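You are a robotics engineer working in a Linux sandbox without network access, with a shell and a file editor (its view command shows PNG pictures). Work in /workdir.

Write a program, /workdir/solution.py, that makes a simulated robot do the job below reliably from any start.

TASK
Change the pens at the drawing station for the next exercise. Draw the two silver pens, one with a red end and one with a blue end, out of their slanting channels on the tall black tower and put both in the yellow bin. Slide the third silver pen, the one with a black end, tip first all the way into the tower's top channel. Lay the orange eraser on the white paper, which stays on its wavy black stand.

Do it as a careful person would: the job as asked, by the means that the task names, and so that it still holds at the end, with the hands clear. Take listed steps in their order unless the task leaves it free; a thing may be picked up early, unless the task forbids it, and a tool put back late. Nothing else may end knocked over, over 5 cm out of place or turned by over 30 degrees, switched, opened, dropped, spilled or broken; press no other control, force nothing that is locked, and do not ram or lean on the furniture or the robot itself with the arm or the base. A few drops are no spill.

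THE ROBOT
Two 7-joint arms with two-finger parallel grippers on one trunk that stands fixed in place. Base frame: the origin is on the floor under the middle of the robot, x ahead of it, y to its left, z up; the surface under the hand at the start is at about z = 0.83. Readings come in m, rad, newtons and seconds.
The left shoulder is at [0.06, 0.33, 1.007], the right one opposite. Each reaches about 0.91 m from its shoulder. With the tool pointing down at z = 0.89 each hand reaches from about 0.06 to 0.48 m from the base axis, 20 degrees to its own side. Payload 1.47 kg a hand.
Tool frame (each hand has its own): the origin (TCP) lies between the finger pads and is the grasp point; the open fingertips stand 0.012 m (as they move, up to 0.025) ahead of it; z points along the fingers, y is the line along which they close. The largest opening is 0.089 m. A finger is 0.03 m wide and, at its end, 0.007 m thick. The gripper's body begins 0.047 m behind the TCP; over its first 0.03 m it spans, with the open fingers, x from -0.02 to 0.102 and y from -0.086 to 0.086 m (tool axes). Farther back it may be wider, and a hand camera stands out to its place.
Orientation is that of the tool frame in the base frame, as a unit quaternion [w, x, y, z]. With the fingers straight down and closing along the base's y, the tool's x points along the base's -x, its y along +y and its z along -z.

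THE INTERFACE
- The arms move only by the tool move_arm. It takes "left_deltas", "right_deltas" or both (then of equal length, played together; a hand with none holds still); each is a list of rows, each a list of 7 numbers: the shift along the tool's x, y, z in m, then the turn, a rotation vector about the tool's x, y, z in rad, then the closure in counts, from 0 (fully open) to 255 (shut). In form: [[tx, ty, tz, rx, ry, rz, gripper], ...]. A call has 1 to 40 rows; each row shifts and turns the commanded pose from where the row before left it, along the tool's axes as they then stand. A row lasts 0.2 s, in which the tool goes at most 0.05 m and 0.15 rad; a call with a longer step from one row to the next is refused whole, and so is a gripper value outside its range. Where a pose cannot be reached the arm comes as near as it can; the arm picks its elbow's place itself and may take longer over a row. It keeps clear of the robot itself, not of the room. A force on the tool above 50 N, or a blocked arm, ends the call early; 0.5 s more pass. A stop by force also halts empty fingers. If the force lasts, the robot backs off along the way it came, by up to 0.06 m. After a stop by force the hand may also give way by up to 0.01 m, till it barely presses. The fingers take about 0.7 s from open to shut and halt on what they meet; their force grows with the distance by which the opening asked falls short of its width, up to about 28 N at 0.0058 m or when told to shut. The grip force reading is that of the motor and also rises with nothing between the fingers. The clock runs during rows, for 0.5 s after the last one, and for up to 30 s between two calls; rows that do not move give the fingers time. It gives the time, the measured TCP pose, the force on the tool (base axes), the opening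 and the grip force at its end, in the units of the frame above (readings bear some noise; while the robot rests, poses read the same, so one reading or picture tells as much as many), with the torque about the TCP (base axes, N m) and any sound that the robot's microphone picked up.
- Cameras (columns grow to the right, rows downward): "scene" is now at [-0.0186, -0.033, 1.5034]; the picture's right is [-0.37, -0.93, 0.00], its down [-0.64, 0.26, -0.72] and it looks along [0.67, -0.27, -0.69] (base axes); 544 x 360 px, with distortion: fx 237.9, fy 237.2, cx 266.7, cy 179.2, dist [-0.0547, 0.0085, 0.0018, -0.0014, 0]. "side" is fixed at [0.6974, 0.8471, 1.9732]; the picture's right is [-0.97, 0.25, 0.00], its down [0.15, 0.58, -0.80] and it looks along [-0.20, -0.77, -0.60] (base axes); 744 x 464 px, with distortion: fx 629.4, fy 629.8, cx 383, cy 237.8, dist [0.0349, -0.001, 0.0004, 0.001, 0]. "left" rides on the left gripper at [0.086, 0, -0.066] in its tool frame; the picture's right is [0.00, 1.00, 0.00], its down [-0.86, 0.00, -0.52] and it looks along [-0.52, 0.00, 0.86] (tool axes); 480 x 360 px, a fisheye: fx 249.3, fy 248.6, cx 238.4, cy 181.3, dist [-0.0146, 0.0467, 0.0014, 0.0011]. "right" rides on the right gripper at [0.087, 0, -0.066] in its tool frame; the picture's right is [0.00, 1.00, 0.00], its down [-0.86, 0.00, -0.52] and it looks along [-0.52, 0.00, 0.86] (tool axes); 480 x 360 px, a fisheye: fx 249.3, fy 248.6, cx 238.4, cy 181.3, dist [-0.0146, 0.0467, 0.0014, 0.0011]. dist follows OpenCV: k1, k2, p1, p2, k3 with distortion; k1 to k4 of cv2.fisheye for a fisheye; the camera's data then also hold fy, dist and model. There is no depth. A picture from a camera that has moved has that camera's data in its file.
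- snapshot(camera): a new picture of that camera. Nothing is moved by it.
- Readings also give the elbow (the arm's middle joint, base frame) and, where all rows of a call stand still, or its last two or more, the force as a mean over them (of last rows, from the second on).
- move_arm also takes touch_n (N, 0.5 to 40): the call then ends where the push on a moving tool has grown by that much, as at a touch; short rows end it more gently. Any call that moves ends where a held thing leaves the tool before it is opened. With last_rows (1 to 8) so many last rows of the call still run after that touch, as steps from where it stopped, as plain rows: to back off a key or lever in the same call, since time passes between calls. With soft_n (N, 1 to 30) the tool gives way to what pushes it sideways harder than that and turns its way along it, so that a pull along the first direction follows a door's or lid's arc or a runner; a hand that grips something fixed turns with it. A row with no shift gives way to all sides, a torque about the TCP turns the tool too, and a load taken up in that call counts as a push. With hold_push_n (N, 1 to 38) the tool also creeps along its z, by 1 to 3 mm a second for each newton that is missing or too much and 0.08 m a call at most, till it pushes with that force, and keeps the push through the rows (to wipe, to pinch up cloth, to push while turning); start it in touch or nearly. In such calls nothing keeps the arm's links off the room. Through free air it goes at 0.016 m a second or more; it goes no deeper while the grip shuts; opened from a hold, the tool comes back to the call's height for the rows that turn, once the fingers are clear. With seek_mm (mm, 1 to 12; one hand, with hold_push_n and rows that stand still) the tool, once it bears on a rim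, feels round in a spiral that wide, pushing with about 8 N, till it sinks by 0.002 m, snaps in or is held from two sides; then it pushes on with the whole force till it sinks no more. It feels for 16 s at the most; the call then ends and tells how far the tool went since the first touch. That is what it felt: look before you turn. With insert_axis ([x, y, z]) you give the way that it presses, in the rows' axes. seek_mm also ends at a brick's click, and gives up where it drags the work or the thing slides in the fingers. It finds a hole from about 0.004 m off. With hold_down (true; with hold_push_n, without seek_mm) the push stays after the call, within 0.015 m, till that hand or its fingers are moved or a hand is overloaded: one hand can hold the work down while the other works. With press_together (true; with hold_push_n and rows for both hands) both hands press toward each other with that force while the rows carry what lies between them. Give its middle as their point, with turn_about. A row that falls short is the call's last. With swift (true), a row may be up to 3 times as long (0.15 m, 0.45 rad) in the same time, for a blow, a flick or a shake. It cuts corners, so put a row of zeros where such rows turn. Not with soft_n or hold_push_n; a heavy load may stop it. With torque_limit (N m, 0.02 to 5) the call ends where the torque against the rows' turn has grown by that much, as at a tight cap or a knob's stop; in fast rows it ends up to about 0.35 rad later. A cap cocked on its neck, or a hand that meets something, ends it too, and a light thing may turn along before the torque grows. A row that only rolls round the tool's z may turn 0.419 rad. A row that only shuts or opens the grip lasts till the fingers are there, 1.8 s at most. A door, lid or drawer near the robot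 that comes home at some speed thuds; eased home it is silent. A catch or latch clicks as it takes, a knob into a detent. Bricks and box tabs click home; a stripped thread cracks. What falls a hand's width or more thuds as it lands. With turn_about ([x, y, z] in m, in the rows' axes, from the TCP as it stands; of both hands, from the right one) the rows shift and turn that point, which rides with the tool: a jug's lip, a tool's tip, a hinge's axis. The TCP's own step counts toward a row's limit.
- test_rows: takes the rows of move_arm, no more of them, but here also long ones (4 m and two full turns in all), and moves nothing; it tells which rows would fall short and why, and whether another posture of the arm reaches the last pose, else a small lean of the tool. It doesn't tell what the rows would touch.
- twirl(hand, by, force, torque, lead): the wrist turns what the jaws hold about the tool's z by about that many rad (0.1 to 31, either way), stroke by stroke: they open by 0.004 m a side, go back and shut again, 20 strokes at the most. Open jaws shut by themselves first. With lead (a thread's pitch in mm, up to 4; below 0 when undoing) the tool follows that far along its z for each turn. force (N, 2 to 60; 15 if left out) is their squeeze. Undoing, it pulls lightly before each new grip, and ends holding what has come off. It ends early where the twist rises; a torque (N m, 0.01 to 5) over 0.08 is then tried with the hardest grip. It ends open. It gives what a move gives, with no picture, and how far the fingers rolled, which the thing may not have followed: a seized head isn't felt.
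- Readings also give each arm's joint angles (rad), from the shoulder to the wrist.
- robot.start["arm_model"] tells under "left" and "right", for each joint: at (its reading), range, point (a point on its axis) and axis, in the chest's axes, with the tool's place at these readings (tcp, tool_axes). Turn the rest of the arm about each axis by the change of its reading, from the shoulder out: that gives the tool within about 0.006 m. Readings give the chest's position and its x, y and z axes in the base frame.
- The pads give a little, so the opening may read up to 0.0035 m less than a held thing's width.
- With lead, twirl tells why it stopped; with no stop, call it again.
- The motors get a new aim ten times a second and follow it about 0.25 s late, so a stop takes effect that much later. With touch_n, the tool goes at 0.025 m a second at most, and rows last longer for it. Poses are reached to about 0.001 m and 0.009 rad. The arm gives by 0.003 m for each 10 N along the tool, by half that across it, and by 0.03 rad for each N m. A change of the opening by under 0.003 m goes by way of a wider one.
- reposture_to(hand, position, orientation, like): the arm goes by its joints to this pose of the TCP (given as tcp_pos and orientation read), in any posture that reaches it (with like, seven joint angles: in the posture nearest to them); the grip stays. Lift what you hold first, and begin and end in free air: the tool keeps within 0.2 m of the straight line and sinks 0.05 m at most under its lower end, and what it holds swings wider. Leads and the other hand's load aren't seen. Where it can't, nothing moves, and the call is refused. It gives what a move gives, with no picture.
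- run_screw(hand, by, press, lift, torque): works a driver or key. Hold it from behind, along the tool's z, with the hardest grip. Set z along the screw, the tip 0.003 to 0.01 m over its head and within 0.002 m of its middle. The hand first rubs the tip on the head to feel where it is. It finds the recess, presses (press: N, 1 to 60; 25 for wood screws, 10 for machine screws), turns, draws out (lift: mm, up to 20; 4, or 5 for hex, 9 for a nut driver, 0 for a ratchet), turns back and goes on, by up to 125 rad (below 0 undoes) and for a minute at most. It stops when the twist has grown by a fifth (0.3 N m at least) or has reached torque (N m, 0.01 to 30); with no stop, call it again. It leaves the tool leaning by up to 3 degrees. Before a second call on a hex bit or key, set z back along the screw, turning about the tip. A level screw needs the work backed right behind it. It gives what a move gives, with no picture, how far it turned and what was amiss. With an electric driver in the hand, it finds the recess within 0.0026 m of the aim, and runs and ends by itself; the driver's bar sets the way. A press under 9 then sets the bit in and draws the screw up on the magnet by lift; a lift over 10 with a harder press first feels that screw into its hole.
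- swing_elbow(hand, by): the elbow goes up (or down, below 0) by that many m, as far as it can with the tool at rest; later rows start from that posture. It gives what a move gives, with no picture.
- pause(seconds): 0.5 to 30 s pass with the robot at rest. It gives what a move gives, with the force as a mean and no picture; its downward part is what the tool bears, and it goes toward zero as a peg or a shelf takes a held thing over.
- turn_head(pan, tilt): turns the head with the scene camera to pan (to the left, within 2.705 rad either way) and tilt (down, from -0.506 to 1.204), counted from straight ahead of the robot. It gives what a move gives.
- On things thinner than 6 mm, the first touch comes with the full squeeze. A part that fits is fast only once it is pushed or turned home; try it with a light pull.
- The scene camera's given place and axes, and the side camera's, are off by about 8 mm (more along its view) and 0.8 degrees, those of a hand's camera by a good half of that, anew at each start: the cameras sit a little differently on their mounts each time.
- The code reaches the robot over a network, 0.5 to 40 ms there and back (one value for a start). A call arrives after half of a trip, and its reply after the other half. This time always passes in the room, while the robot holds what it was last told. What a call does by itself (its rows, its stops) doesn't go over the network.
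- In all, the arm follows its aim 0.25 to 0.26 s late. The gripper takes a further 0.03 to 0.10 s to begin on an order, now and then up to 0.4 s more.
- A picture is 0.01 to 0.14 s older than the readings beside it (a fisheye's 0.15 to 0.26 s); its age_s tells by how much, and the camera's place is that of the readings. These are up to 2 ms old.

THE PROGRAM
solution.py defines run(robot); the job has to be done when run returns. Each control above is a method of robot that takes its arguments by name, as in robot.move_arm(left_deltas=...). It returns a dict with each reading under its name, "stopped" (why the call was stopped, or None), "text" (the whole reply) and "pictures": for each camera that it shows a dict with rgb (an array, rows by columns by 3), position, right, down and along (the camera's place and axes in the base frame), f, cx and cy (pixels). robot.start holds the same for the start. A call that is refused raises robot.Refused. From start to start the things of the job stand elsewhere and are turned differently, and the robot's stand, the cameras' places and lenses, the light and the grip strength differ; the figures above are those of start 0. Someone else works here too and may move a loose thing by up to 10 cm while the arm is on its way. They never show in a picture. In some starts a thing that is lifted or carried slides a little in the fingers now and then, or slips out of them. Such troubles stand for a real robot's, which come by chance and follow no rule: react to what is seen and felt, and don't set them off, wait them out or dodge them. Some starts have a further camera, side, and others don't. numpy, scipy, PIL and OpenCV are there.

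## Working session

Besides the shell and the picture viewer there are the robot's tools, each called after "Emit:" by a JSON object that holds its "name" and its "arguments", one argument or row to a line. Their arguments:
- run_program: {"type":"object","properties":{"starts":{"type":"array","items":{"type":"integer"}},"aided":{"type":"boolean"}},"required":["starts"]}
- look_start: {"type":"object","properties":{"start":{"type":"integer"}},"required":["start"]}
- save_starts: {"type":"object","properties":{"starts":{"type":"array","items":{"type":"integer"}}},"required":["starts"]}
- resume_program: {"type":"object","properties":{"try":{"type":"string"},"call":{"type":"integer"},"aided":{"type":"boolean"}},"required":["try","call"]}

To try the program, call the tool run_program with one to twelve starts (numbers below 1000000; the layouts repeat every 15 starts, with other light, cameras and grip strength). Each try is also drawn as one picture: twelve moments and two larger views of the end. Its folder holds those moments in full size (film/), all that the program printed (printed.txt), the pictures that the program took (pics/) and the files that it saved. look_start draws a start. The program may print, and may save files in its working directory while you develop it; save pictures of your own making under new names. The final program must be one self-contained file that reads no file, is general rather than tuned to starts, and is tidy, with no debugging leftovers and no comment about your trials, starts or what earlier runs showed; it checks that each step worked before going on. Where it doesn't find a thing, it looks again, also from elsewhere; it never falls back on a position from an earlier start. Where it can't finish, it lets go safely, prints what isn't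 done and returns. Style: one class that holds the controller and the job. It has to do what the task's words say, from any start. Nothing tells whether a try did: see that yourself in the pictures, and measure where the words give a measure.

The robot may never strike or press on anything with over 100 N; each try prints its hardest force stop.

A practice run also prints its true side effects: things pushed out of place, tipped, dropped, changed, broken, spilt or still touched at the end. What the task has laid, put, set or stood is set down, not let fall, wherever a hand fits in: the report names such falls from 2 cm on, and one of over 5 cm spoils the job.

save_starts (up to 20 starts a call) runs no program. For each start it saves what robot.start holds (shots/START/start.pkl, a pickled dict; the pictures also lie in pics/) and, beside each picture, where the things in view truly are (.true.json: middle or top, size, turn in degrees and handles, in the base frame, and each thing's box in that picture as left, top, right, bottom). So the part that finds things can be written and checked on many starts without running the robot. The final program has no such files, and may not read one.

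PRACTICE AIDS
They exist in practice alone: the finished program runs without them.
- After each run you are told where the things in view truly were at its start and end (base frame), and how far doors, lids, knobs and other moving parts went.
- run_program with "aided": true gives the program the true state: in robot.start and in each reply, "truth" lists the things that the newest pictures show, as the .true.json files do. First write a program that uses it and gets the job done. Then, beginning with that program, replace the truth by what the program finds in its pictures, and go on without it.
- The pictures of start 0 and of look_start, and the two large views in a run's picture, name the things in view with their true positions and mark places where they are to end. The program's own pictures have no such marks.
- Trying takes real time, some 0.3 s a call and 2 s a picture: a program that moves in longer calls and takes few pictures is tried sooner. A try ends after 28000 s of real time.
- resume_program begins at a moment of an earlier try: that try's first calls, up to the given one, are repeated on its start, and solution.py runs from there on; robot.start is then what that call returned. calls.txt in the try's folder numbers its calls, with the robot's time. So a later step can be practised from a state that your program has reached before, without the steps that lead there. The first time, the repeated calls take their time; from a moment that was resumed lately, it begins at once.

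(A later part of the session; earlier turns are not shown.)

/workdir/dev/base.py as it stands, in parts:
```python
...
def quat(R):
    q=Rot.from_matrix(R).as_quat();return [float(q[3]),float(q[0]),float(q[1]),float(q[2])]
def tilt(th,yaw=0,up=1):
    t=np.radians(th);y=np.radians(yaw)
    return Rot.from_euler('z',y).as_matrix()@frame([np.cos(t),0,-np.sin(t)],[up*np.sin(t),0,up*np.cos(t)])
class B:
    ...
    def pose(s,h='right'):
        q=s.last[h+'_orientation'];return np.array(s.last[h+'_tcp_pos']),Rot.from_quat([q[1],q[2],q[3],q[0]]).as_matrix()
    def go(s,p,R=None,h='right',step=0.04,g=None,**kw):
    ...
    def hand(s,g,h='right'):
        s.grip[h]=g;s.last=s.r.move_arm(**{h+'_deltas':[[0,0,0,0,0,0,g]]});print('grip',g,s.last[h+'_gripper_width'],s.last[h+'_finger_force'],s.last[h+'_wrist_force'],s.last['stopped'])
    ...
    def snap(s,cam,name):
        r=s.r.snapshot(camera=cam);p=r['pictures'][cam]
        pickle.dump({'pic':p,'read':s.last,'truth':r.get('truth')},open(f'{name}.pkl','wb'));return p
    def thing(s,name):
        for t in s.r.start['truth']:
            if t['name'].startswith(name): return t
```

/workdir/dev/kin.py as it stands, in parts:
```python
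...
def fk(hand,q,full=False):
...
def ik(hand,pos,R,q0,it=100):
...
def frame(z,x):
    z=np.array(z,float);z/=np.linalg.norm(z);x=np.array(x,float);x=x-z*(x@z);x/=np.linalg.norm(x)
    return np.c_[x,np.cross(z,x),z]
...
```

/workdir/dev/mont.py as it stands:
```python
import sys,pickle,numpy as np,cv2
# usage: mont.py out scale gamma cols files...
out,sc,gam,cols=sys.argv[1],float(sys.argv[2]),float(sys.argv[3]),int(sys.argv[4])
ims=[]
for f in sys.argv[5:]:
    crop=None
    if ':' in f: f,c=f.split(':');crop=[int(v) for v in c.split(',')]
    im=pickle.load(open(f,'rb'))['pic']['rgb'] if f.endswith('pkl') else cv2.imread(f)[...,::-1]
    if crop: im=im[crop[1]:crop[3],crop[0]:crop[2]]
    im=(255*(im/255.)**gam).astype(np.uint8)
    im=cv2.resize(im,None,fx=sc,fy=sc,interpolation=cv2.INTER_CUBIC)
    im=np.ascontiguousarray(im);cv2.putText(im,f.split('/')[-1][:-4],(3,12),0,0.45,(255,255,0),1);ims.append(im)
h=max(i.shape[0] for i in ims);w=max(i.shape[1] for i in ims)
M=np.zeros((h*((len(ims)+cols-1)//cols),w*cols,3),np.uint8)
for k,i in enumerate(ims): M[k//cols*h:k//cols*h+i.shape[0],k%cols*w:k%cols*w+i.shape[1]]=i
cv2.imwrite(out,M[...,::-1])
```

View /tmp/a.png

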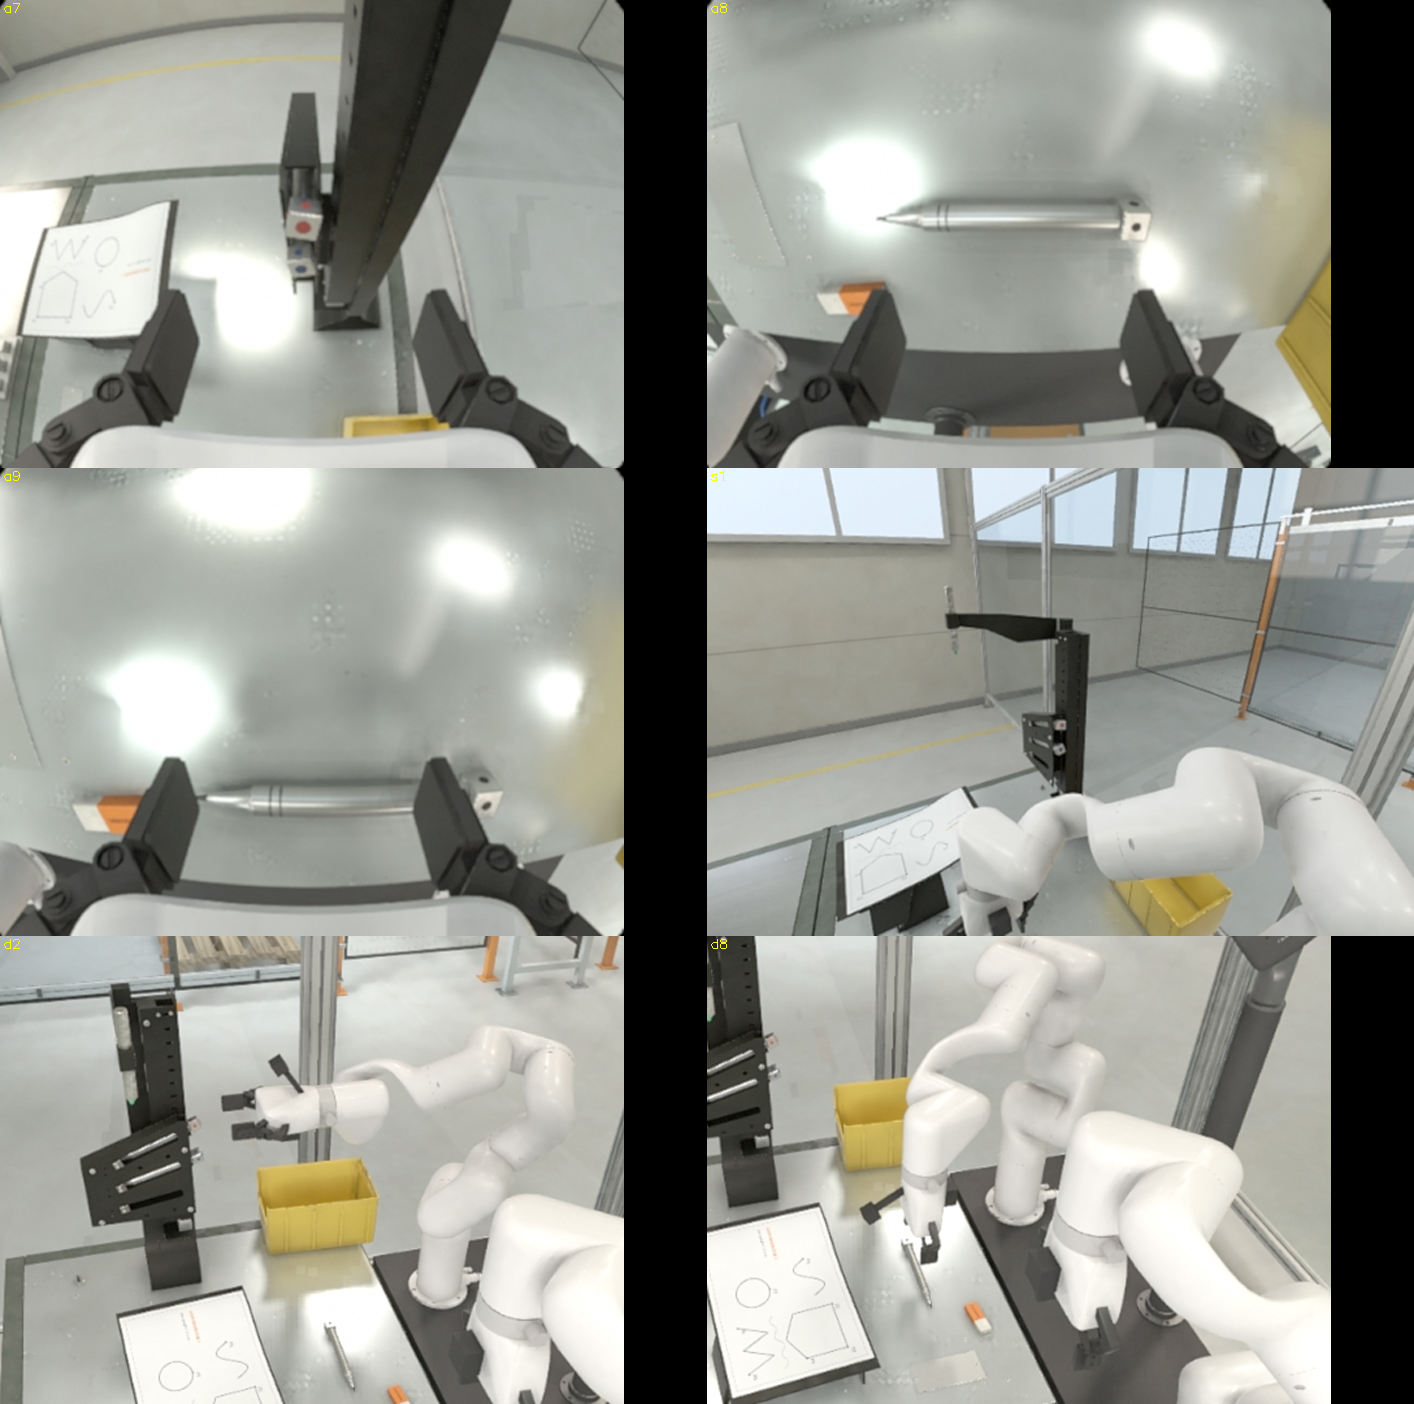

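```bash
cd /workdir/dev; cat > cam.py <<'EOF'
import numpy as np, pickle, cv2
from scipy.spatial.transform import Rotation as Rot
from scipy.optimize import least_squares
np.set_printoptions(precision=4,suppress=True,linewidth=160)
def axes(p,c=None):
    R=np.c_[p['right'],p['down'],p['along']];u,_,v=np.linalg.svd(R);R=u@v;t=np.array(p['position'],float)
    if c is not None: t=t+R@c[:3];R=R@Rot.from_rotvec(c[3:6]).as_matrix()
    return R,t
def proj(p,X,c=None):
    R,t=axes(p,c);Y=(np.atleast_2d(X)-t)@R
    K=np.array([[p['f'],0,p['cx']],[0,p['fy'],p['cy']],[0,0,1]])
    if p['model']=='fisheye':
        r=np.hypot(Y[:,0],Y[:,1])+1e-12;th=np.arctan2(r,Y[:,2]);k=p['dist']
        d=th*(1+k[0]*th**2+k[1]*th**4+k[2]*th**6+k[3]*th**8)
        return np.c_[p['f']*d*Y[:,0]/r+p['cx'],p['fy']*d*Y[:,1]/r+p['cy']]
    return cv2.projectPoints(Y,np.zeros(3),np.zeros(3),K,np.array(p['dist'],float))[0][:,0]
def ray(p,uv,c=None):
    R,t=axes(p,c);K=np.array([[p['f'],0,p['cx']],[0,p['fy'],p['cy']],[0,0,1]]);uv=np.array(uv,float).reshape(-1,1,2)
    n=(cv2.fisheye.undistortPoints(uv,K,np.array(p['dist'],float)) if p['model']=='fisheye' else cv2.undistortPoints(uv,K,np.array(p['dist'],float)))[:,0]
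    d=np.c_[n,np.ones(len(n))]@R.T
    return t,d/np.linalg.norm(d,axis=1,keepdims=True)
def load(f): return pickle.load(open(f,'rb'))['pic']
def ortho(p,o,ex,ey,w,h,res,c=None):
    u,v=np.meshgrid(np.arange(w)*res,np.arange(h)*res)
    X=np.array(o)+u.reshape(-1,1)*np.array(ex)+v.reshape(-1,1)*np.array(ey)
    m=proj(p,X,c).reshape(h,w,2).astype(np.float32)
    return cv2.remap(p['rgb'],m[...,0],m[...,1],cv2.INTER_CUBIC)
EOF
cat > t1.py <<'EOF'
from cam import *
P={k:load(f'../runs/002_start0/a{k}.pkl') for k in range(8)}
obs=[]
for k,p in P.items():
    im=p['rgb'].astype(float)
    for j,(s,X) in enumerate([((im[...,0]-im[...,1])/(im.sum(2)+30),[.548,-.365,1.2166]),((im[...,2]-im[...,0])/(im.sum(2)+30),[.548,-.362,1.152])]):
        u=proj(p,X)[0];x0,y0=(u-30).astype(int);w=s[y0:y0+60,x0:x0+60]
        n,l,st,ce=cv2.connectedComponentsWithStats((w>w.max()*0.5).astype(np.uint8))
        c=ce[1:]+[x0,y0]
        print(k,j,u,round(w.max(),2),[(c[i].round(1).tolist(),int(st[i+1,4])) for i in range(n-1)])
        i=np.argmax(st[1:,4]) if k!=5 else np.argmax(c[:,0])
        obs.append((k,j,c[i]))
def res(x):
    return np.concatenate([proj(P[k],x[6+3*j:9+3*j],x[:6])[0]-u for k,j,u in obs]+[x[:3]/0.003*.3,x[3:6]/0.005*.3])
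r=least_squares(res,np.r_[np.zeros(6),.548,-.365,1.2166,.548,-.362,1.152],x_scale=0.001)
print(r.x,r.fun.round(2));print(np.sqrt(np.diag(np.linalg.inv(r.jac.T@r.jac)))*.3)
EOF
python3 t1.py
```

```text
0 0 [239.2896  51.9967] 0.32 [([235.5, 54.5], 52)]
0 1 [236.8394  93.6369] 0.22 [([232.0, 84.0], 3), ([233.2, 95.1], 21)]
1 0 [242.1397 143.566 ] 0.29 [([238.5, 142.6], 110)]
1 1 [238.1189 205.6134] 0.23 [([232.7, 188.9], 9), ([234.6, 202.9], 46)]
2 0 [237.0489 196.0066] 0.31 [([231.6, 191.6], 142)]
2 1 [233.7817 264.2238] 0.23 [([226.4, 242.2], 18), ([228.7, 258.2], 59)]
3 0 [237.3172  98.2414] 0.29 [([231.9, 99.4], 220)]
3 1 [232.9781 201.9326] 0.24 [([228.3, 198.3], 120)]
4 0 [253.9009 127.2869] 0.29 [([247.6, 126.6], 95), ([228.7, 128.2], 26)]
4 1 [248.3542 200.4413] 0.22 [([232.8, 186.4], 18), ([243.3, 198.2], 46), ([228.0, 202.0], 1)]
5 0 [284.4622 118.9374] 0.26 [([278.1, 120.0], 40), ([262.2, 123.4], 23)]
5 1 [276.3833 187.2634] 0.24 [([260.0, 177.9], 20), ([271.5, 186.7], 11), ([258.8, 193.3], 10)]
6 0 [224.7163 130.2355] 0.3 [([223.3, 129.0], 105), ([240.5, 134.5], 6)]
6 1 [224.2574 200.6543] 0.24 [([222.0, 197.5], 48), ([237.2, 196.0], 13)]
7 0 [238.3642 178.097 ] 0.27 [([234.9, 157.4], 25), ([232.8, 174.5], 70)]
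7 1 [235.7995 210.1451] 0.17 [([229.2, 193.6], 14), ([231.2, 206.9], 12)]
[ 0.0001  0.015  -0.0063  0.0071  0.0087 -0.0014  0.5473 -0.3631  1.2039  0.5497 -0.3599  1.1362] [ 0.08 -0.58  0.15 -2.25 -1.26 -0.85 -0.93 -1.83  0.47 -0.5   0.66 -0.89  0.13  1.49 -0.15  0.14  1.65  1.21 -0.99  0.12  1.02  0.28 -2.3   0.2  -2.3   0.42
  0.07 -0.68  1.21 -4.23  2.67  7.88  0.01  1.5  -0.63  0.42  0.52 -0.08]
[0.0005 0.0009 0.0006 0.0023 0.0019 0.0017 0.0002 0.0003 0.0007 0.0002 0.0003 0.0007]
```

```bash
cd /workdir/dev; sed -i 's/i=np.argmax(st\[1:,4\]) if k!=5 else np.argmax(c\[:,0\])/i=np.argmax(st[1:,4]) if k not in(5,7) else np.argmax(c[:,0] if k==5 else c[:,1])/; s/^        print(k,j,u.*//' t1.py; python3 t1.py; cat ../runs/002_start0/calls.txt | cut -c1-150 | head -20; python3 -c "
import pickle,numpy as np
from scipy.spatial.transform import Rotation as Rot
for k in range(10):
    d=pickle.load(open(f'../runs/002_start0/a{k}.pkl','rb'));p=d['pic'];r=d['read'];q=r['right_orientation'];R=Rot.from_quat(q[1:]+q[:1]).as_matrix()
    print(k,((p['position']-r['right_tcp_pos'])@R).round(4),(p['along']@R).round(4),(p['right']@R).round(4),p['age_s'])
"
```

```text
[ 0.0002  0.0018 -0.0086  0.0035  0.0073 -0.0033  0.5497 -0.3631  1.2171  0.5491 -0.3601  1.152 ] [ 0.34 -0.45  0.45 -0.26 -1.05 -0.62 -0.69 -0.2   0.39 -0.43  0.64  0.35  0.17  0.11 -0.12 -0.3   0.13  0.93  0.03  0.46 -0.24  0.1  -0.48  0.02 -0.82 -0.
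 -0.47 -0.29  1.14  0.17  0.76  0.38  0.02  0.18 -0.86  0.21  0.44 -0.2 ]
[0.0004 0.0009 0.0006 0.0023 0.0019 0.0017 0.0002 0.0003 0.0007 0.0002 0.0003 0.0007]
1 6.8 s reposture_to
2 6.8 s snapshot
3 6.8 s snapshot
4 6.8 s snapshot
5 6.8 s snapshot
6 8.3 s move_arm
7 8.3 s snapshot
8 9.3 s move_arm
9 9.3 s snapshot
10 9.3 s snapshot
11 10.3 s move_arm
12 10.3 s snapshot
13 12.2 s move_arm
14 12.2 s snapshot
15 13.4 s move_arm
16 13.4 s snapshot
17 16.2 s move_arm
18 17.7 s move_arm
19 17.7 s snapshot
20 19.4 s move_arm
0 [ 0.0862 -0.0009 -0.0658] [-0.5183 -0.0027  0.8551] [-0.0033  1.      0.001 ] 0.208
1 [ 0.0859 -0.001  -0.0659] [-5.180e-01 -5.000e-04  8.554e-01] [-0.0027  1.     -0.0011] 0.208
2 [ 0.0861 -0.0008 -0.066 ] [-5.187e-01 -4.000e-04  8.549e-01] [-0.0024  1.     -0.001 ] 0.198
3 [ 0.0859 -0.0008 -0.0661] [-5.180e-01 -2.000e-04  8.553e-01] [-0.0025  1.     -0.0013] 0.185
4 [ 0.0858 -0.0008 -0.0666] [-0.5192 -0.0014  0.8546] [-7.0000e-04  1.0001e+00  1.2000e-03] 0.196
5 [ 0.0858 -0.0005 -0.0668] [-5.195e-01 -2.000e-04  8.544e-01] [-1.6e-03  1.0e+00 -8.0e-04] 0.187
6 [ 0.086  -0.0007 -0.0654] [-5.172e-01 -2.000e-04  8.558e-01] [-0.0031  1.0001 -0.0016] 0.2
7 [ 0.0859 -0.0008 -0.0658] [-0.5173 -0.0015  0.8558] [-2.2e-03  1.0e+00  5.0e-04] 0.2
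8 [ 0.0867 -0.001  -0.0658] [-0.5179 -0.002   0.8554] [0.001  1.     0.0028] 0.197
9 [ 0.0868 -0.0008 -0.0658] [-0.5181 -0.0011  0.8553] [2.0e-04 1.0e+00 1.5e-03] 0.185
```

```bash
cd /workdir/dev; cat > t2.py <<'EOF'
from cam import *
c=np.array([0.0002,0.0018,-0.0086,0.0035,0.0073,-0.0033])
P={k:load(f'../runs/002_start0/a{k}.pkl') for k in range(8)}
def grid(im,o,ax,res,step=0.02):
    im=np.ascontiguousarray((255*(im/255.)**0.55).astype(np.uint8));h,w=im.shape[:2]
    for d in (0,1):
        a,s=o[d],ax[d];n=(w,h)[d]
        for v in np.arange(-1,2,step):
            u=int(round((v-a)*s/res))
            if 0<=u<n:
                if d==0: cv2.line(im,(u,0),(u,8),(0,255,0));cv2.putText(im,f'{v:.2f}',(u-14,20),0,0.35,(255,255,0))
                else: cv2.line(im,(0,u),(8,u),(0,255,0));cv2.putText(im,f'{v:.2f}',(10,u+4),0,0.35,(255,255,0))
    return im
ims=[]
for k in (4,5):
    ims.append(grid(ortho(P[k],[0.76,-0.350,1.27],[-1,0,0],[0,0,-1],600,600,0.0004,c),(0.76,1.27),(-1,-1),0.0004))
for k in (3,6):
    ims.append(grid(ortho(P[k],[0.574,-0.28,1.27],[0,-1,0],[0,0,-1],600,600,0.0004,c),(-0.28,1.27),(-1,-1),0.0004))
cv2.imwrite('/tmp/a.png',np.vstack([np.hstack(ims[:2]),np.hstack(ims[2:])])[...,::-1])
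EOF
python3 t2.py
```

```text
(no output)
```

View /tmp/a.png

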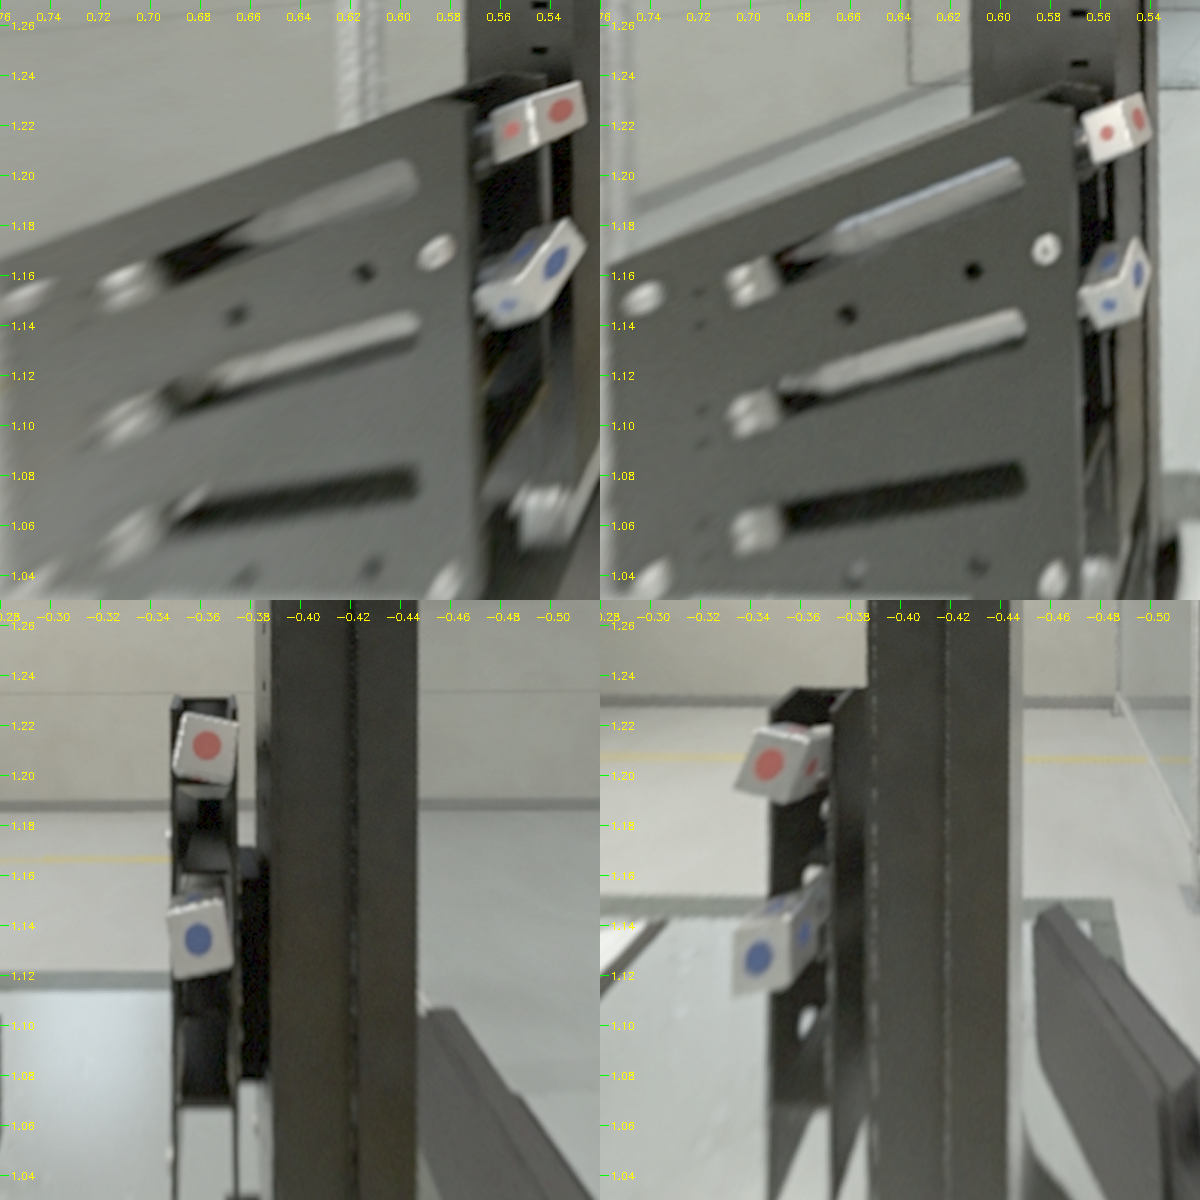

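```bash
cd /workdir/dev; cat > t3.py <<'EOF'
from kin import *
np.set_printoptions(precision=2,suppress=True,linewidth=150)
def side(slope,phi):
    s=np.radians(slope);d=np.array([np.cos(s),0,-np.sin(s)]);dn=np.array([-np.sin(s),0,-np.cos(s)])
    f=np.radians(phi);return frame(dn*np.cos(f)+np.array([0,-1,0])*np.sin(f),d),d
q0=np.array([0.55,-0.54,-0.1,2.15,-0.05,1.52,0.47])
for off in [(0,0),(0.1,0),(0.1,-0.15),(0.05,-0.15)]:
  for phi in (90,60):
    R,d=side(21,phi)
    for back in (0,0.18):
        pos=np.array([0.552+off[0],-0.345+off[1],1.215])-d*back
        q,e=ik('right',pos,R,q0);P=fk('right',q,True)[2]
        print(off,phi,back,q,round(e,4),'elbow',P[3],'wrist',P[4],P[6])
print('down reach')
for pos in [(0.713,-0.01,0.99),(0.66,-0.01,0.99),(0.713,-0.16,0.99),(0.613,-0.01,0.99),(0.56,-0.16,0.855),(0.48,0.0,0.855),(0.58,0.05,0.855),(0.6,-0.62,0.88),(0.25,-0.49,0.88),(0.25,-0.2,0.86)]:
    out=[]
    for t in (0,10,20,30):
        a=np.array([pos[0]-.06,pos[1]+.33,0]);a/=np.linalg.norm(a)
        q,e=ik('right',np.array(pos),frame(a*np.sin(np.radians(t))+[0,0,-np.cos(np.radians(t))],a),q0);out.append(round(float(e),3))
    print(pos,out)
EOF
python3 t3.py
```

```text
(0, 0) 90 0 [ 0.53  0.28 -0.03  1.61 -1.4   2.04 -0.01] 0.0002 elbow [ 0.17 -0.27  1.27] wrist [ 0.48 -0.1   1.24] [ 0.55 -0.2   1.22]
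(0, 0) 90 0.18 [ 0.57 -0.21  0.15  2.01 -1.35  2.26 -0.07] 0.0002 elbow [ 0.05 -0.33  1.3 ] wrist [ 0.31 -0.1   1.3 ] [ 0.38 -0.2   1.28]
(0, 0) 60 0 [ 0.49  0.42 -0.12  1.1  -0.98  2.11 -0.16] 0.0001 elbow [ 0.21 -0.26  1.25] wrist [ 0.52 -0.13  1.35] [ 0.58 -0.22  1.28]
(0, 0) 60 0.18 [ 0.55 -0.09  0.04  1.56 -0.99  2.32 -0.08] 0.0 elbow [ 0.08 -0.31  1.3 ] wrist [ 0.36 -0.13  1.42] [ 0.41 -0.22  1.35]
(0.1, 0) 90 0 [ 0.51  0.64 -0.16  1.11 -1.41  1.93 -0.18] 0.0 elbow [ 0.25 -0.23  1.21] wrist [ 0.58 -0.1   1.23] [ 0.65 -0.2   1.22]
(0.1, 0) 90 0.18 [ 0.54  0.06  0.05  1.73 -1.43  2.14 -0.11] 0.0 elbow [ 0.12 -0.29  1.3 ] wrist [ 0.41 -0.1   1.3 ] [ 0.48 -0.2   1.28]
(0.1, 0) 60 0 [ 0.57  1.05 -1.33  0.4  -0.07  2.   -0.63] 0.0251 elbow [ 0.31 -0.23  1.14] wrist [ 0.6  -0.12  1.3 ] [ 0.66 -0.22  1.27]
(0.1, 0) 60 0.18 [ 0.52  0.23 -0.05  1.19 -1.06  2.24 -0.22] 0.0001 elbow [ 0.16 -0.27  1.28] wrist [ 0.45 -0.12  1.41] [ 0.51 -0.22  1.35]
(0.1, -0.15) 90 0 [ 0.34  0.46 -0.26  1.39 -1.43  1.64 -0.11] 0.0 elbow [ 0.23 -0.28  1.25] wrist [ 0.58 -0.25  1.23] [ 0.65 -0.35  1.22]
(0.1, -0.15) 90 0.18 [ 0.38 -0.15 -0.14  1.96 -1.53  1.81 -0.12] 0.0 elbow [ 0.07 -0.33  1.3 ] wrist [ 0.41 -0.25  1.3 ] [ 0.48 -0.35  1.28]
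(0.1, -0.15) 60 0 [ 0.21  0.87 -0.37  0.45 -0.85  1.91 -0.55] 0.0002 elbow [ 0.31 -0.3   1.16] wrist [ 0.62 -0.26  1.32] [ 0.68 -0.37  1.28]
(0.1, -0.15) 60 0.18 [ 0.39  0.04 -0.25  1.46 -1.07  1.91 -0.32] 0.0 elbow [ 0.12 -0.32  1.3 ] wrist [ 0.45 -0.27  1.4 ] [ 0.51 -0.37  1.35]
(0.05, -0.15) 90 0 [ 0.36  0.27 -0.22  1.63 -1.47  1.69 -0.04] 0.0 elbow [ 0.18 -0.3   1.28] wrist [ 0.53 -0.25  1.24] [ 0.6  -0.35  1.22]
(0.05, -0.15) 90 0.18 [ 0.4  -0.31 -0.11  2.12 -1.53  1.87 -0.12] 0.0 elbow [ 0.02 -0.35  1.3 ] wrist [ 0.36 -0.25  1.3 ] [ 0.43 -0.35  1.28]
(0.05, -0.15) 60 0 [ 0.32  0.47 -0.32  1.09 -0.94  1.8  -0.34] 0.0001 elbow [ 0.23 -0.29  1.25] wrist [ 0.57 -0.27  1.34] [ 0.63 -0.37  1.28]
(0.05, -0.15) 60 0.18 [ 0.42 -0.14 -0.21  1.64 -1.1   1.96 -0.28] 0.0 elbow [ 0.07 -0.34  1.3 ] wrist [ 0.4  -0.27  1.4 ] [ 0.46 -0.37  1.35]
down reach
(0.713, -0.01, 0.99) [0.034, 0.0, 0.0, 0.0]
(0.66, -0.01, 0.99) [0.0, 0.0, 0.0, 0.0]
(0.713, -0.16, 0.99) [0.0, 0.0, 0.0, 0.0]
(0.613, -0.01, 0.99) [0.0, 0.0, 0.0, 0.0]
(0.56, -0.16, 0.855) [0.0, 0.0, 0.0, 0.0]
(0.48, 0.0, 0.855) [0.0, 0.0, 0.0, 0.0]
(0.58, 0.05, 0.855) [0.0, 0.0, 0.0, 0.0]
(0.6, -0.62, 0.88) [0.0, 0.0, 0.0, 0.0]
(0.25, -0.49, 0.88) [0.0, 0.0, 0.006, 0.08]
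(0.25, -0.2, 0.86) [0.0, 0.0, 0.092, 0.153]
```

```bash
cd /workdir/dev; cat >> base.py <<'EOF'
    def wait(s,h='right',t=0.5):
        s.last=s.r.pause(seconds=t);return s.last
    def pic(s,cam,name):
        s.wait();return s.snap(cam,name)
def side(slope,phi=90):
    s=np.radians(slope);d=np.array([np.cos(s),0,-np.sin(s)]);dn=np.array([-np.sin(s),0,-np.cos(s)])
    f=np.radians(phi);return frame(dn*np.cos(f)+np.array([0,-1,0])*np.sin(f),d),d
def down(yaw,lean=0):
    y=np.radians(yaw);a=np.array([np.cos(y),np.sin(y),0]);l=np.radians(lean)
    return frame(-a*np.sin(l)+[0,0,-np.cos(l)],a)
def cnt(w): return float(np.clip(255*(1-w/0.089),0,255))
EOF
cat > e2.py <<'EOF'
def run(robot):
    b=B(robot)
    for g in (60,100,140,160,180,200,230,255,0): b.hand(g)
    p0=b.pose()[0]
    b.go([0.28,-0.3,1.30],down(-100))
    b.go([0.33,-0.33,1.25],down(0))
    R,d=side(21);c=np.array(b.thing('red')['centre']);end=c-d*0.0825
    b.go(end+[-0.10,0,0.02],tilt(30))
    for k in range(3):
        b.wait();print(b.pose()[0],quat(b.pose()[1]))
    b.snap('right','b0')
    b.go(end+[-0.04,0.10,0.0],R)
    for k in range(2):
        b.wait();print(b.pose()[0],quat(b.pose()[1]))
    b.snap('right','b1');b.snap('side','d1');b.snap('scene','s1')
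    b.go(end+[0.0,0.06,0.0],R,g=150);b.pic('right','b2')
    G=end-0.001*d+[0,0.013,0.001]
    b.go(G,R,touch_n=5);b.pic('right','b3')
    b.go(G,R);b.wait();print(b.pose()[0]-G)
    b.hand(255);b.pic('right','b4');print(b.last['right_wrist_force'],b.last['right_wrist_torque'])
    for k in range(4):
        b.go(G-d*0.04*(k+1),R,step=0.01,touch_n=15)
        print([t for t in robot.snapshot(camera='right')['truth'] if t['name'].startswith('red')])
    b.pic('right','b5');print(b.last['right_wrist_force'],b.last['right_wrist_torque']);b.snap('side','d2');b.snap('scene','s2')
    bn=b.thing('parts');yaw=bn['yaw']+90-180;c=np.array(bn['centre']);a=down(yaw)[:,0]
    P=c-a*0.07
    b.go([0.36,-0.40,1.2],down(0))
    b.go([P[0],P[1],1.05],down(yaw));b.pic('right','b6');print(b.last['right_wrist_force'],b.last['right_wrist_torque'])
    print([t for t in robot.snapshot(camera='right')['truth'] if t['name'].startswith('red')])
    b.go([P[0],P[1],0.93],down(yaw),touch_n=4);b.pic('right','b7');b.snap('side','d3');b.snap('scene','s3')
    b.go([P[0],P[1],0.85],down(yaw),touch_n=3);b.pic('right','b8');b.snap('side','d4');b.snap('scene','s4')
    print([t for t in robot.snapshot(camera='right')['truth'] if t['name'].startswith('red')])
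    b.hand(165)
    b.go([P[0],P[1],1.05],down(yaw));b.pic('right','b9')
    b.go([0.36,-0.40,1.2],down(0))
    b.go(end+[-0.06,0,0.0],tilt(10),g=0);b.pic('right','c0')
    b.go(end+[-0.06,0,-0.05],tilt(0));b.pic('right','c1')
EOF
cat base.py e2.py > ../solution.py
```

```text
(no output)
```

Emit:
{"name": "run_program", "arguments": {
  "starts": [0],
  "aided": true
}}

```text
start 0: the program ran to its end; ended at 46 s after 72 calls; force stops 0; side effects: none; picture: runs/003_start0/film.png
truly, at the start (base frame, m): red plotting pen middle [0.625, -0.365, 1.187], turned -29.0 degrees; parts bin middle [0.296, -0.487, 0.892], turned 87.0 degrees; blue plotting pen middle [0.627, -0.362, 1.129], turned 35.0 degrees; black plotting pen middle [0.35, -0.112, 0.839], turned 90.0 degrees; top pen channel top [0.691, -0.363, 1.162], turned 0.0 degrees; eraser middle [0.279, 0.008, 0.836], turned 97.0 degrees; white paper middle [0.613, -0.01, 0.969]; aluminium cube middle [0.389, 0.347, 0.85], turned 91.0 degrees; aluminium cube middle [0.389, 0.305, 0.85], turned 90.0 degrees; aluminium cube middle [0.389, 0.389, 0.85], turned 89.0 degrees; aluminium cube middle [0.431, 0.347, 0.85], turned 91.0 degrees; aluminium cube middle [0.431, 0.305, 0.85], turned 89.0 degrees; aluminium cube middle [0.431, 0.389, 0.85], turned 89.0 degrees; aluminium cube middle [0.473, 0.347, 0.85], turned 90.0 degrees; aluminium cube middle [0.473, 0.305, 0.85], turned 89.0 degrees; silver cube tray middle [0.431, 0.347, 0.835], turned 90.0 degrees
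truly, at the end (base frame, m): red plotting pen middle [0.625, -0.365, 1.187], turned -29.0 degrees; parts bin middle [0.296, -0.487, 0.892], turned 87.0 degrees; blue plotting pen middle [0.627, -0.362, 1.129], turned 35.0 degrees; black plotting pen middle [0.35, -0.112, 0.839], turned 90.0 degrees; top pen channel top [0.691, -0.363, 1.162], turned 0.0 degrees; eraser middle [0.279, 0.008, 0.836], turned 97.0 degrees; white paper middle [0.613, -0.01, 0.969]; aluminium cube middle [0.389, 0.347, 0.85], turned 91.0 degrees; aluminium cube middle [0.389, 0.305, 0.85], turned 90.0 degrees; aluminium cube middle [0.389, 0.389, 0.85], turned 89.0 degrees; aluminium cube middle [0.431, 0.347, 0.85], turned 91.0 degrees; aluminium cube middle [0.431, 0.305, 0.85], turned 89.0 degrees; aluminium cube middle [0.431, 0.389, 0.85], turned 89.0 degrees; aluminium cube middle [0.473, 0.347, 0.85], turned 90.0 degrees; aluminium cube middle [0.473, 0.305, 0.85], turned 89.0 degrees; silver cube tray middle [0.431, 0.347, 0.835], turned 90.0 degrees
 -0.352   1.2466] err [-0.1891  0.0505  0.0499] 2.3509 None F [-0.6, -1.1, 0.1] w 0.0 q [2.426, -1.004, -0.316, 1.306, -0.7, 2.728, -3.061]
[{'name': 'red plotting pen', 'centre': [0.625, -0.365, 1.187], 'size': [0.02, 0.02, 0.165], 'yaw': -29.0, 'tilt': 69, 'foot_top_z': [1.146, 1.228]}]
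go [ 0.435  -0.352   1.2609] err [-0.1517  0.0505  0.0356] 2.3509 None F [0.7, 0.0, 0.2] w 0.0 q [2.426, -1.004, -0.316, 1.306, -0.7, 2.728, -3.061]
[{'name': 'red plotting pen', 'centre': [0.625, -0.365, 1.187], 'size': [0.02, 0.02, 0.165], 'yaw': -29.0, 'tilt': 69, 'foot_top_z': [1.146, 1.228]}]
go [ 0.3977 -0.352   1.2753] err [-0.1144  0.0505  0.0212] 2.3509 None F [0.8, -0.4, 0.1] w 0.0 q [2.426, -1.004, -0.316, 1.306, -0.7, 2.728, -3.061]
[{'name': 'red plotting pen', 'centre': [0.625, -0.365, 1.187], 'size': [0.02, 0.02, 0.165], 'yaw': -29.0, 'tilt': 69, 'foot_top_z': [1.146, 1.228]}]
[-0.3, -0.3, 0.0] [0.01, 0.0, -0.01]
go [ 0.36 -0.4   1.2 ] err [-0.0767  0.0985  0.0965] 1.6274 None F [1.0, 0.1, 0.9] w 0.0 q [2.426, -1.004, -0.316, 1.306, -0.7, 2.728, -3.061]
go [ 0.2261 -0.4833  1.05  ] err [0.0573 0.1817 0.2455] 1.575 None F [0.4, 0.1, -0.2] w 0.0 q [2.426, -1.009, -0.316, 1.312, -0.698, 2.726, -3.06]
[0.3, 0.1, 0.9] [0.01, 0.01, -0.02]
[{'name': 'red plotting pen', 'centre': [0.625, -0.365, 1.187], 'size': [0.02, 0.02, 0.165], 'yaw': -29.0, 'tilt': 69, 'foot_top_z': [1.146, 1.228]}]
go [ 0.2261 -0.4833  0.93  ] err [0.0561 0.1759 0.3548] 1.5298 None F [-0.7, 0.5, 0.5] w 0.0 q [2.424, -1.061, -0.297, 1.372, -0.682, 2.724, -3.063]
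go [ 0.2261 -0.4833  0.85  ] err [0.0503 0.1575 0.3854] 1.3584 None F [0.4, 0.4, 0.2] w 0.0 q [2.452, -1.267, -0.241, 1.609, -0.606, 2.723, -3.058]
[{'name': 'red plotting pen', 'centre': [0.625, -0.365, 1.187], 'size': [0.02, 0.02, 0.165], 'yaw': -29.0, 'tilt': 69, 'foot_top_z': [1.146, 1.228]}]
grip 165 0.031 0.0 [0.5, 0.3, 0.3] None
go [ 0.2261 -0.4833  1.05  ] err [0.0502 0.1575 0.1855] 1.3599 None F [0.5, -1.2, 0.3] w 0.031 q [2.452, -1.267, -0.241, 1.609, -0.604, 2.723, -3.058]
go [ 0.36 -0.4   1.2 ] err [-0.0837  0.0742  0.0355] 1.4123 None F [-0.1, -1.0, 0.3] w 0.031 q [2.452, -1.267, -0.241, 1.609, -0.604, 2.723, -3.058]
go [ 0.488  -0.365   1.2166] err [-0.2117  0.0392  0.0189] 1.8962 None F [-0.6, 0.2, 0.3] w 0.0887 q [2.452, -1.267, -0.241, 1.609, -0.604, 2.723, -3.058]
go [ 0.488  -0.365   1.1666] err [-0.2117  0.0392  0.0689] 2.0046 None F [0.8, -0.3, -0.3] w 0.0887 q [2.452, -1.267, -0.241, 1.609, -0.604, 2.723, -3.058]
```

```bash
cd /workdir/dev; head -9 ../runs/003_start0/printed.txt; sed -i 's/down(-100)/down(90)/; /for g in (60/d' e2.py; cat base.py e2.py > ../solution.py
```

```text
grip 60 0.068 0.1 [0.9, -0.1, -0.8] None
grip 100 0.054 0.1 [-0.1, 0.5, 0.4] None
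grip 140 0.0402 0.0 [-0.2, 0.4, -0.5] None
grip 160 0.0328 0.0 [0.5, 0.4, -0.3] None
grip 180 0.0257 0.1 [0.2, 0.2, -0.1] None
grip 200 0.019 0.0 [-0.2, -0.2, 0.0] None
grip 230 0.008 0.1 [0.4, 0.1, 0.4] None
grip 255 0.0 22.4 [0.4, 0.1, 0.5] None
grip 0 0.0887 0.1 [-0.4, 0.4, -0.3] None
```

Emit:
{"name": "run_program", "arguments": {
  "starts": [0],
  "aided": true
}}

```text
start 0: the program ran to its end; ended at 65 s after 63 calls; force stops 0; side effects: none; picture: runs/004_start0/film.png
truly, at the start (base frame, m): red plotting pen middle [0.625, -0.365, 1.187], turned -29.0 degrees; parts bin middle [0.296, -0.487, 0.892], turned 87.0 degrees; blue plotting pen middle [0.627, -0.362, 1.129], turned 35.0 degrees; black plotting pen middle [0.35, -0.112, 0.839], turned 90.0 degrees; top pen channel top [0.691, -0.363, 1.162], turned 0.0 degrees; eraser middle [0.279, 0.008, 0.836], turned 97.0 degrees; white paper middle [0.613, -0.01, 0.969]; aluminium cube middle [0.389, 0.347, 0.85], turned 91.0 degrees; aluminium cube middle [0.389, 0.305, 0.85], turned 90.0 degrees; aluminium cube middle [0.389, 0.389, 0.85], turned 89.0 degrees; aluminium cube middle [0.431, 0.347, 0.85], turned 91.0 degrees; aluminium cube middle [0.431, 0.305, 0.85], turned 89.0 degrees; aluminium cube middle [0.431, 0.389, 0.85], turned 89.0 degrees; aluminium cube middle [0.473, 0.347, 0.85], turned 90.0 degrees; aluminium cube middle [0.473, 0.305, 0.85], turned 89.0 degrees; silver cube tray middle [0.431, 0.347, 0.835], turned 90.0 degrees
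truly, at the end (base frame, m): red plotting pen middle [0.316, -0.489, 0.843], turned -93.0 degrees; parts bin middle [0.296, -0.487, 0.892], turned 87.0 degrees; blue plotting pen middle [0.627, -0.362, 1.129], turned 35.0 degrees; black plotting pen middle [0.35, -0.112, 0.839], turned 90.0 degrees; top pen channel top [0.691, -0.363, 1.162], turned 0.0 degrees; eraser middle [0.279, 0.008, 0.836], turned 97.0 degrees; white paper middle [0.613, -0.01, 0.969]; aluminium cube middle [0.586, -0.402, 0.971], turned 90.0 degrees; aluminium cube middle [0.389, 0.347, 0.85], turned 91.0 degrees; aluminium cube middle [0.389, 0.305, 0.85], turned 90.0 degrees; aluminium cube middle [0.389, 0.389, 0.85], turned 89.0 degrees; aluminium cube middle [0.431, 0.347, 0.85], turned 91.0 degrees; aluminium cube middle [0.431, 0.305, 0.85], turned 89.0 degrees; reference pin middle [0.664, -0.165, 1.459], slid to 0.0 (shut 0.0, open 0.035); aluminium cube middle [0.431, 0.389, 0.85], turned 89.0 degrees; aluminium cube middle [0.473, 0.347, 0.85], turned 90.0 degrees
truly, parts that move: reference pin slides from 0 (shut) to 35 (open) mm: 0 at the start, 0 to 0 on the way, 0 at the end
-0.363, 1.214], 'size': [0.02, 0.02, 0.165], 'yaw': 1.0, 'tilt': 69, 'foot_top_z': [1.175, 1.253]}]
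go [ 0.435  -0.352   1.2609] err [-0.001   0.0011  0.0009] 0.0044 None F [-0.5, 0.4, -0.7] w 0.02 q [-0.534, -0.206, 1.052, 1.941, -1.257, 2.014, -0.079]
[{'name': 'red plotting pen', 'centre': [0.518, -0.363, 1.229], 'size': [0.02, 0.02, 0.165], 'yaw': 1.0, 'tilt': 69, 'foot_top_z': [1.19, 1.268]}]
go [ 0.3977 -0.352   1.2753] err [-0.001   0.0008  0.0001] 0.0046 None F [-0.3, -0.3, -0.6] w 0.02 q [-0.476, -0.396, 0.951, 2.026, -1.169, 1.929, -0.147]
[{'name': 'red plotting pen', 'centre': [0.481, -0.363, 1.243], 'size': [0.02, 0.02, 0.165], 'yaw': 1.0, 'tilt': 69, 'foot_top_z': [1.205, 1.282]}]
[-0.7, -0.3, -0.6] [0.01, 0.05, -0.01]
go [ 0.36 -0.4   1.2 ] err [ 0.0017  0.0008 -0.0005] 0.0069 None F [0.0, -1.0, -0.5] w 0.02 q [-0.433, -0.466, 0.131, 1.801, 0.065, 1.801, -0.297]
go [ 0.2261 -0.4833  1.05  ] err [-0.0009 -0.0025  0.0006] 0.0103 None F [-0.8, 0.3, -1.2] w 0.02 q [-0.538, -0.895, -0.131, 2.492, -0.108, 1.545, -0.565]
[0.0, 0.4, -1.2] [-0.01, 0.04, -0.05]
[{'name': 'red plotting pen', 'centre': [0.315, -0.49, 1.038], 'size': [0.02, 0.02, 0.165], 'yaw': -93.0, 'tilt': 91, 'foot_top_z': [1.026, 1.05]}]
go [ 0.2261 -0.4833  0.93  ] err [ 0.0007  0.0017 -0.0009] 0.0046 None F [0.6, 0.2, -0.4] w 0.02 q [-0.562, -0.916, -0.159, 2.85, -0.134, 1.203, -0.555]
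go [ 0.2261 -0.4833  0.85  ] err [-0.0007 -0.0006  0.0231] 0.0046 stopped in row 2 (right hand): the force on the tool changed by as much as was asked; the commanded pose now lies on the row's line, as far along as the tool got F [0.1, 0.0, 1.1] w 0.02 q [-0.576, -0.831, -0.194, 2.976, -0.171, 0.993, -0.557]
[{'name': 'red plotting pen', 'centre': [0.316, -0.489, 0.861], 'size': [0.02, 0.02, 0.165], 'yaw': -93.0, 'tilt': 92, 'foot_top_z': [0.849, 0.874]}]
grip 165 0.0312 0.2 [-1.1, 0.1, 1.8] None
go [ 0.2261 -0.4833  1.05  ] err [ 0.0016  0.0007 -0.0012] 0.0052 None F [-0.5, -0.4, -0.4] w 0.0312 q [-0.524, -0.899, -0.134, 2.498, -0.103, 1.541, -0.557]
go [ 0.36 -0.4   1.2 ] err [-0.0004  0.0003  0.0017] 0.0075 None F [-0.5, 0.2, 0.5] w 0.0312 q [-0.436, -0.471, 0.133, 1.799, 0.061, 1.805, -0.3]
go [ 0.488  -0.365   1.2166] err [-0.0009 -0.0008 -0.0005] 0.0056 None F [-0.6, 0.3, 0.3] w 0.0887 q [0.182, -0.806, -0.08, 2.731, 0.637, -0.227, -0.661]
go [ 0.488  -0.365   1.1666] err [-0.0003 -0.0001  0.0001] 0.0058 None F [-0.6, -0.9, 0.5] w 0.0887 q [0.705, -0.735, -0.571, 2.916, 0.333, -0.819, -0.611]
```

```bash
cd /workdir/runs/004_start0; head -18 printed.txt | cut -c1-200; python3 ../../dev/mont.py /tmp/a.png 1 0.7 3 b1.pkl b2.pkl b3.pkl b4.pkl b5.pkl b6.pkl b7.pkl b8.pkl c1.pkl s2.pkl:30,0,510,360 d2.pkl:150,40,630,400 d4.pkl:150,40,630,400
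```

```text
go [ 0.28 -0.3   1.3 ] err [-0.0006 -0.0007 -0.0001] 0.0053 None F [0.8, 0.5, -1.5] w 0.0888 q [0.464, -0.506, -0.154, 1.464, -0.087, 2.18, -1.286]
go [ 0.33 -0.33  1.25] err [0.     0.     0.0005] 0.0 None F [0.1, 0.1, -0.3] w 0.0888 q [0.016, -0.485, -0.009, 1.649, -0.005, 1.977, 0.005]
go [ 0.448  -0.365   1.2366] err [0.0012 0.0007 0.0014] 0.0028 None F [-0.4, 0.4, 0.8] w 0.0888 q [0.024, -0.939, -0.103, 2.519, -0.012, 0.513, -0.082]
[ 0.4494 -0.3643  1.2375] [-0.001999035697857579, 0.8655824571723317, 0.001999035697857579, 0.5007584423133236]
[ 0.4494 -0.3643  1.2375] [-0.001999035697857579, 0.8655824571723317, 0.001999035697857579, 0.5007584423133236]
[ 0.4494 -0.3643  1.2375] [-0.001999035697857579, 0.8655824571723317, 0.001999035697857579, 0.5007584423133236]
go [ 0.508  -0.265   1.2166] err [-0.0006 -0.0009 -0.0012] 0.0062 None F [0.4, 0.1, 0.5] w 0.0888 q [-0.084, 0.496, 1.051, 1.555, -1.669, 2.55, 0.044]
[ 0.5073 -0.2658  1.2155] [0.6961040753394766, 0.6951039258059427, 0.12601884122525003, -0.12801914029231753]
[ 0.5073 -0.2658  1.2155] [0.6961040753394766, 0.6951039258059427, 0.12601884122525003, -0.12801914029231753]
go [ 0.548  -0.305   1.2166] err [-0.0003  0.0006 -0.0002] 0.0017 None F [-0.1, 0.1, -0.4] w 0.036 q [-0.14, 0.506, 0.993, 1.522, -1.733, 2.431, -0.019]
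go [ 0.547  -0.352   1.2179] err [ 0.0001 -0.0009 -0.0012] 0.0005 None F [-0.1, 0.3, -0.3] w 0.036 q [-0.321, 0.408, 1.037, 1.641, -1.677, 2.313, 0.003]
go [ 0.547  -0.352   1.2179] err [0.0006 0.0002 0.0004] 0.0074 None F [-0.3, 0.4, 0.2] w 0.036 q [-0.307, 0.417, 1.028, 1.625, -1.684, 2.325, -0.005]
[0.0007 0.0003 0.0004]
grip 255 0.02 28.1 [0.2, 0.4, -0.6] None
[-0.7, 0.4, 0.0] [0.0, 0.03, 0.02]
go [ 0.5097 -0.352   1.2323] err [-0.0005 -0.0013  0.0004] 0.0024 None F [-0.1, -0.5, 0.3] w 0.02 q [-0.447, 0.255, 1.129, 1.752, -1.56, 2.272, 0.009]
[{'name': 'red plotting pen', 'centre': [0.593, -0.365, 1.2], 'size': [0.02, 0.02, 0.165], 'yaw': 1.0, 'tilt': 69, 'foot_top_z': [1.16, 1.239]}]
go [ 0.4724 -0.352   1.2466] err [ 0.0007  0.0007 -0.0004] 0.0023 None F [1.1, -0.4, 0.5] w 0.02 q [-0.538, 0.051, 1.152, 1.847, -1.412, 2.164, -0.005]
```

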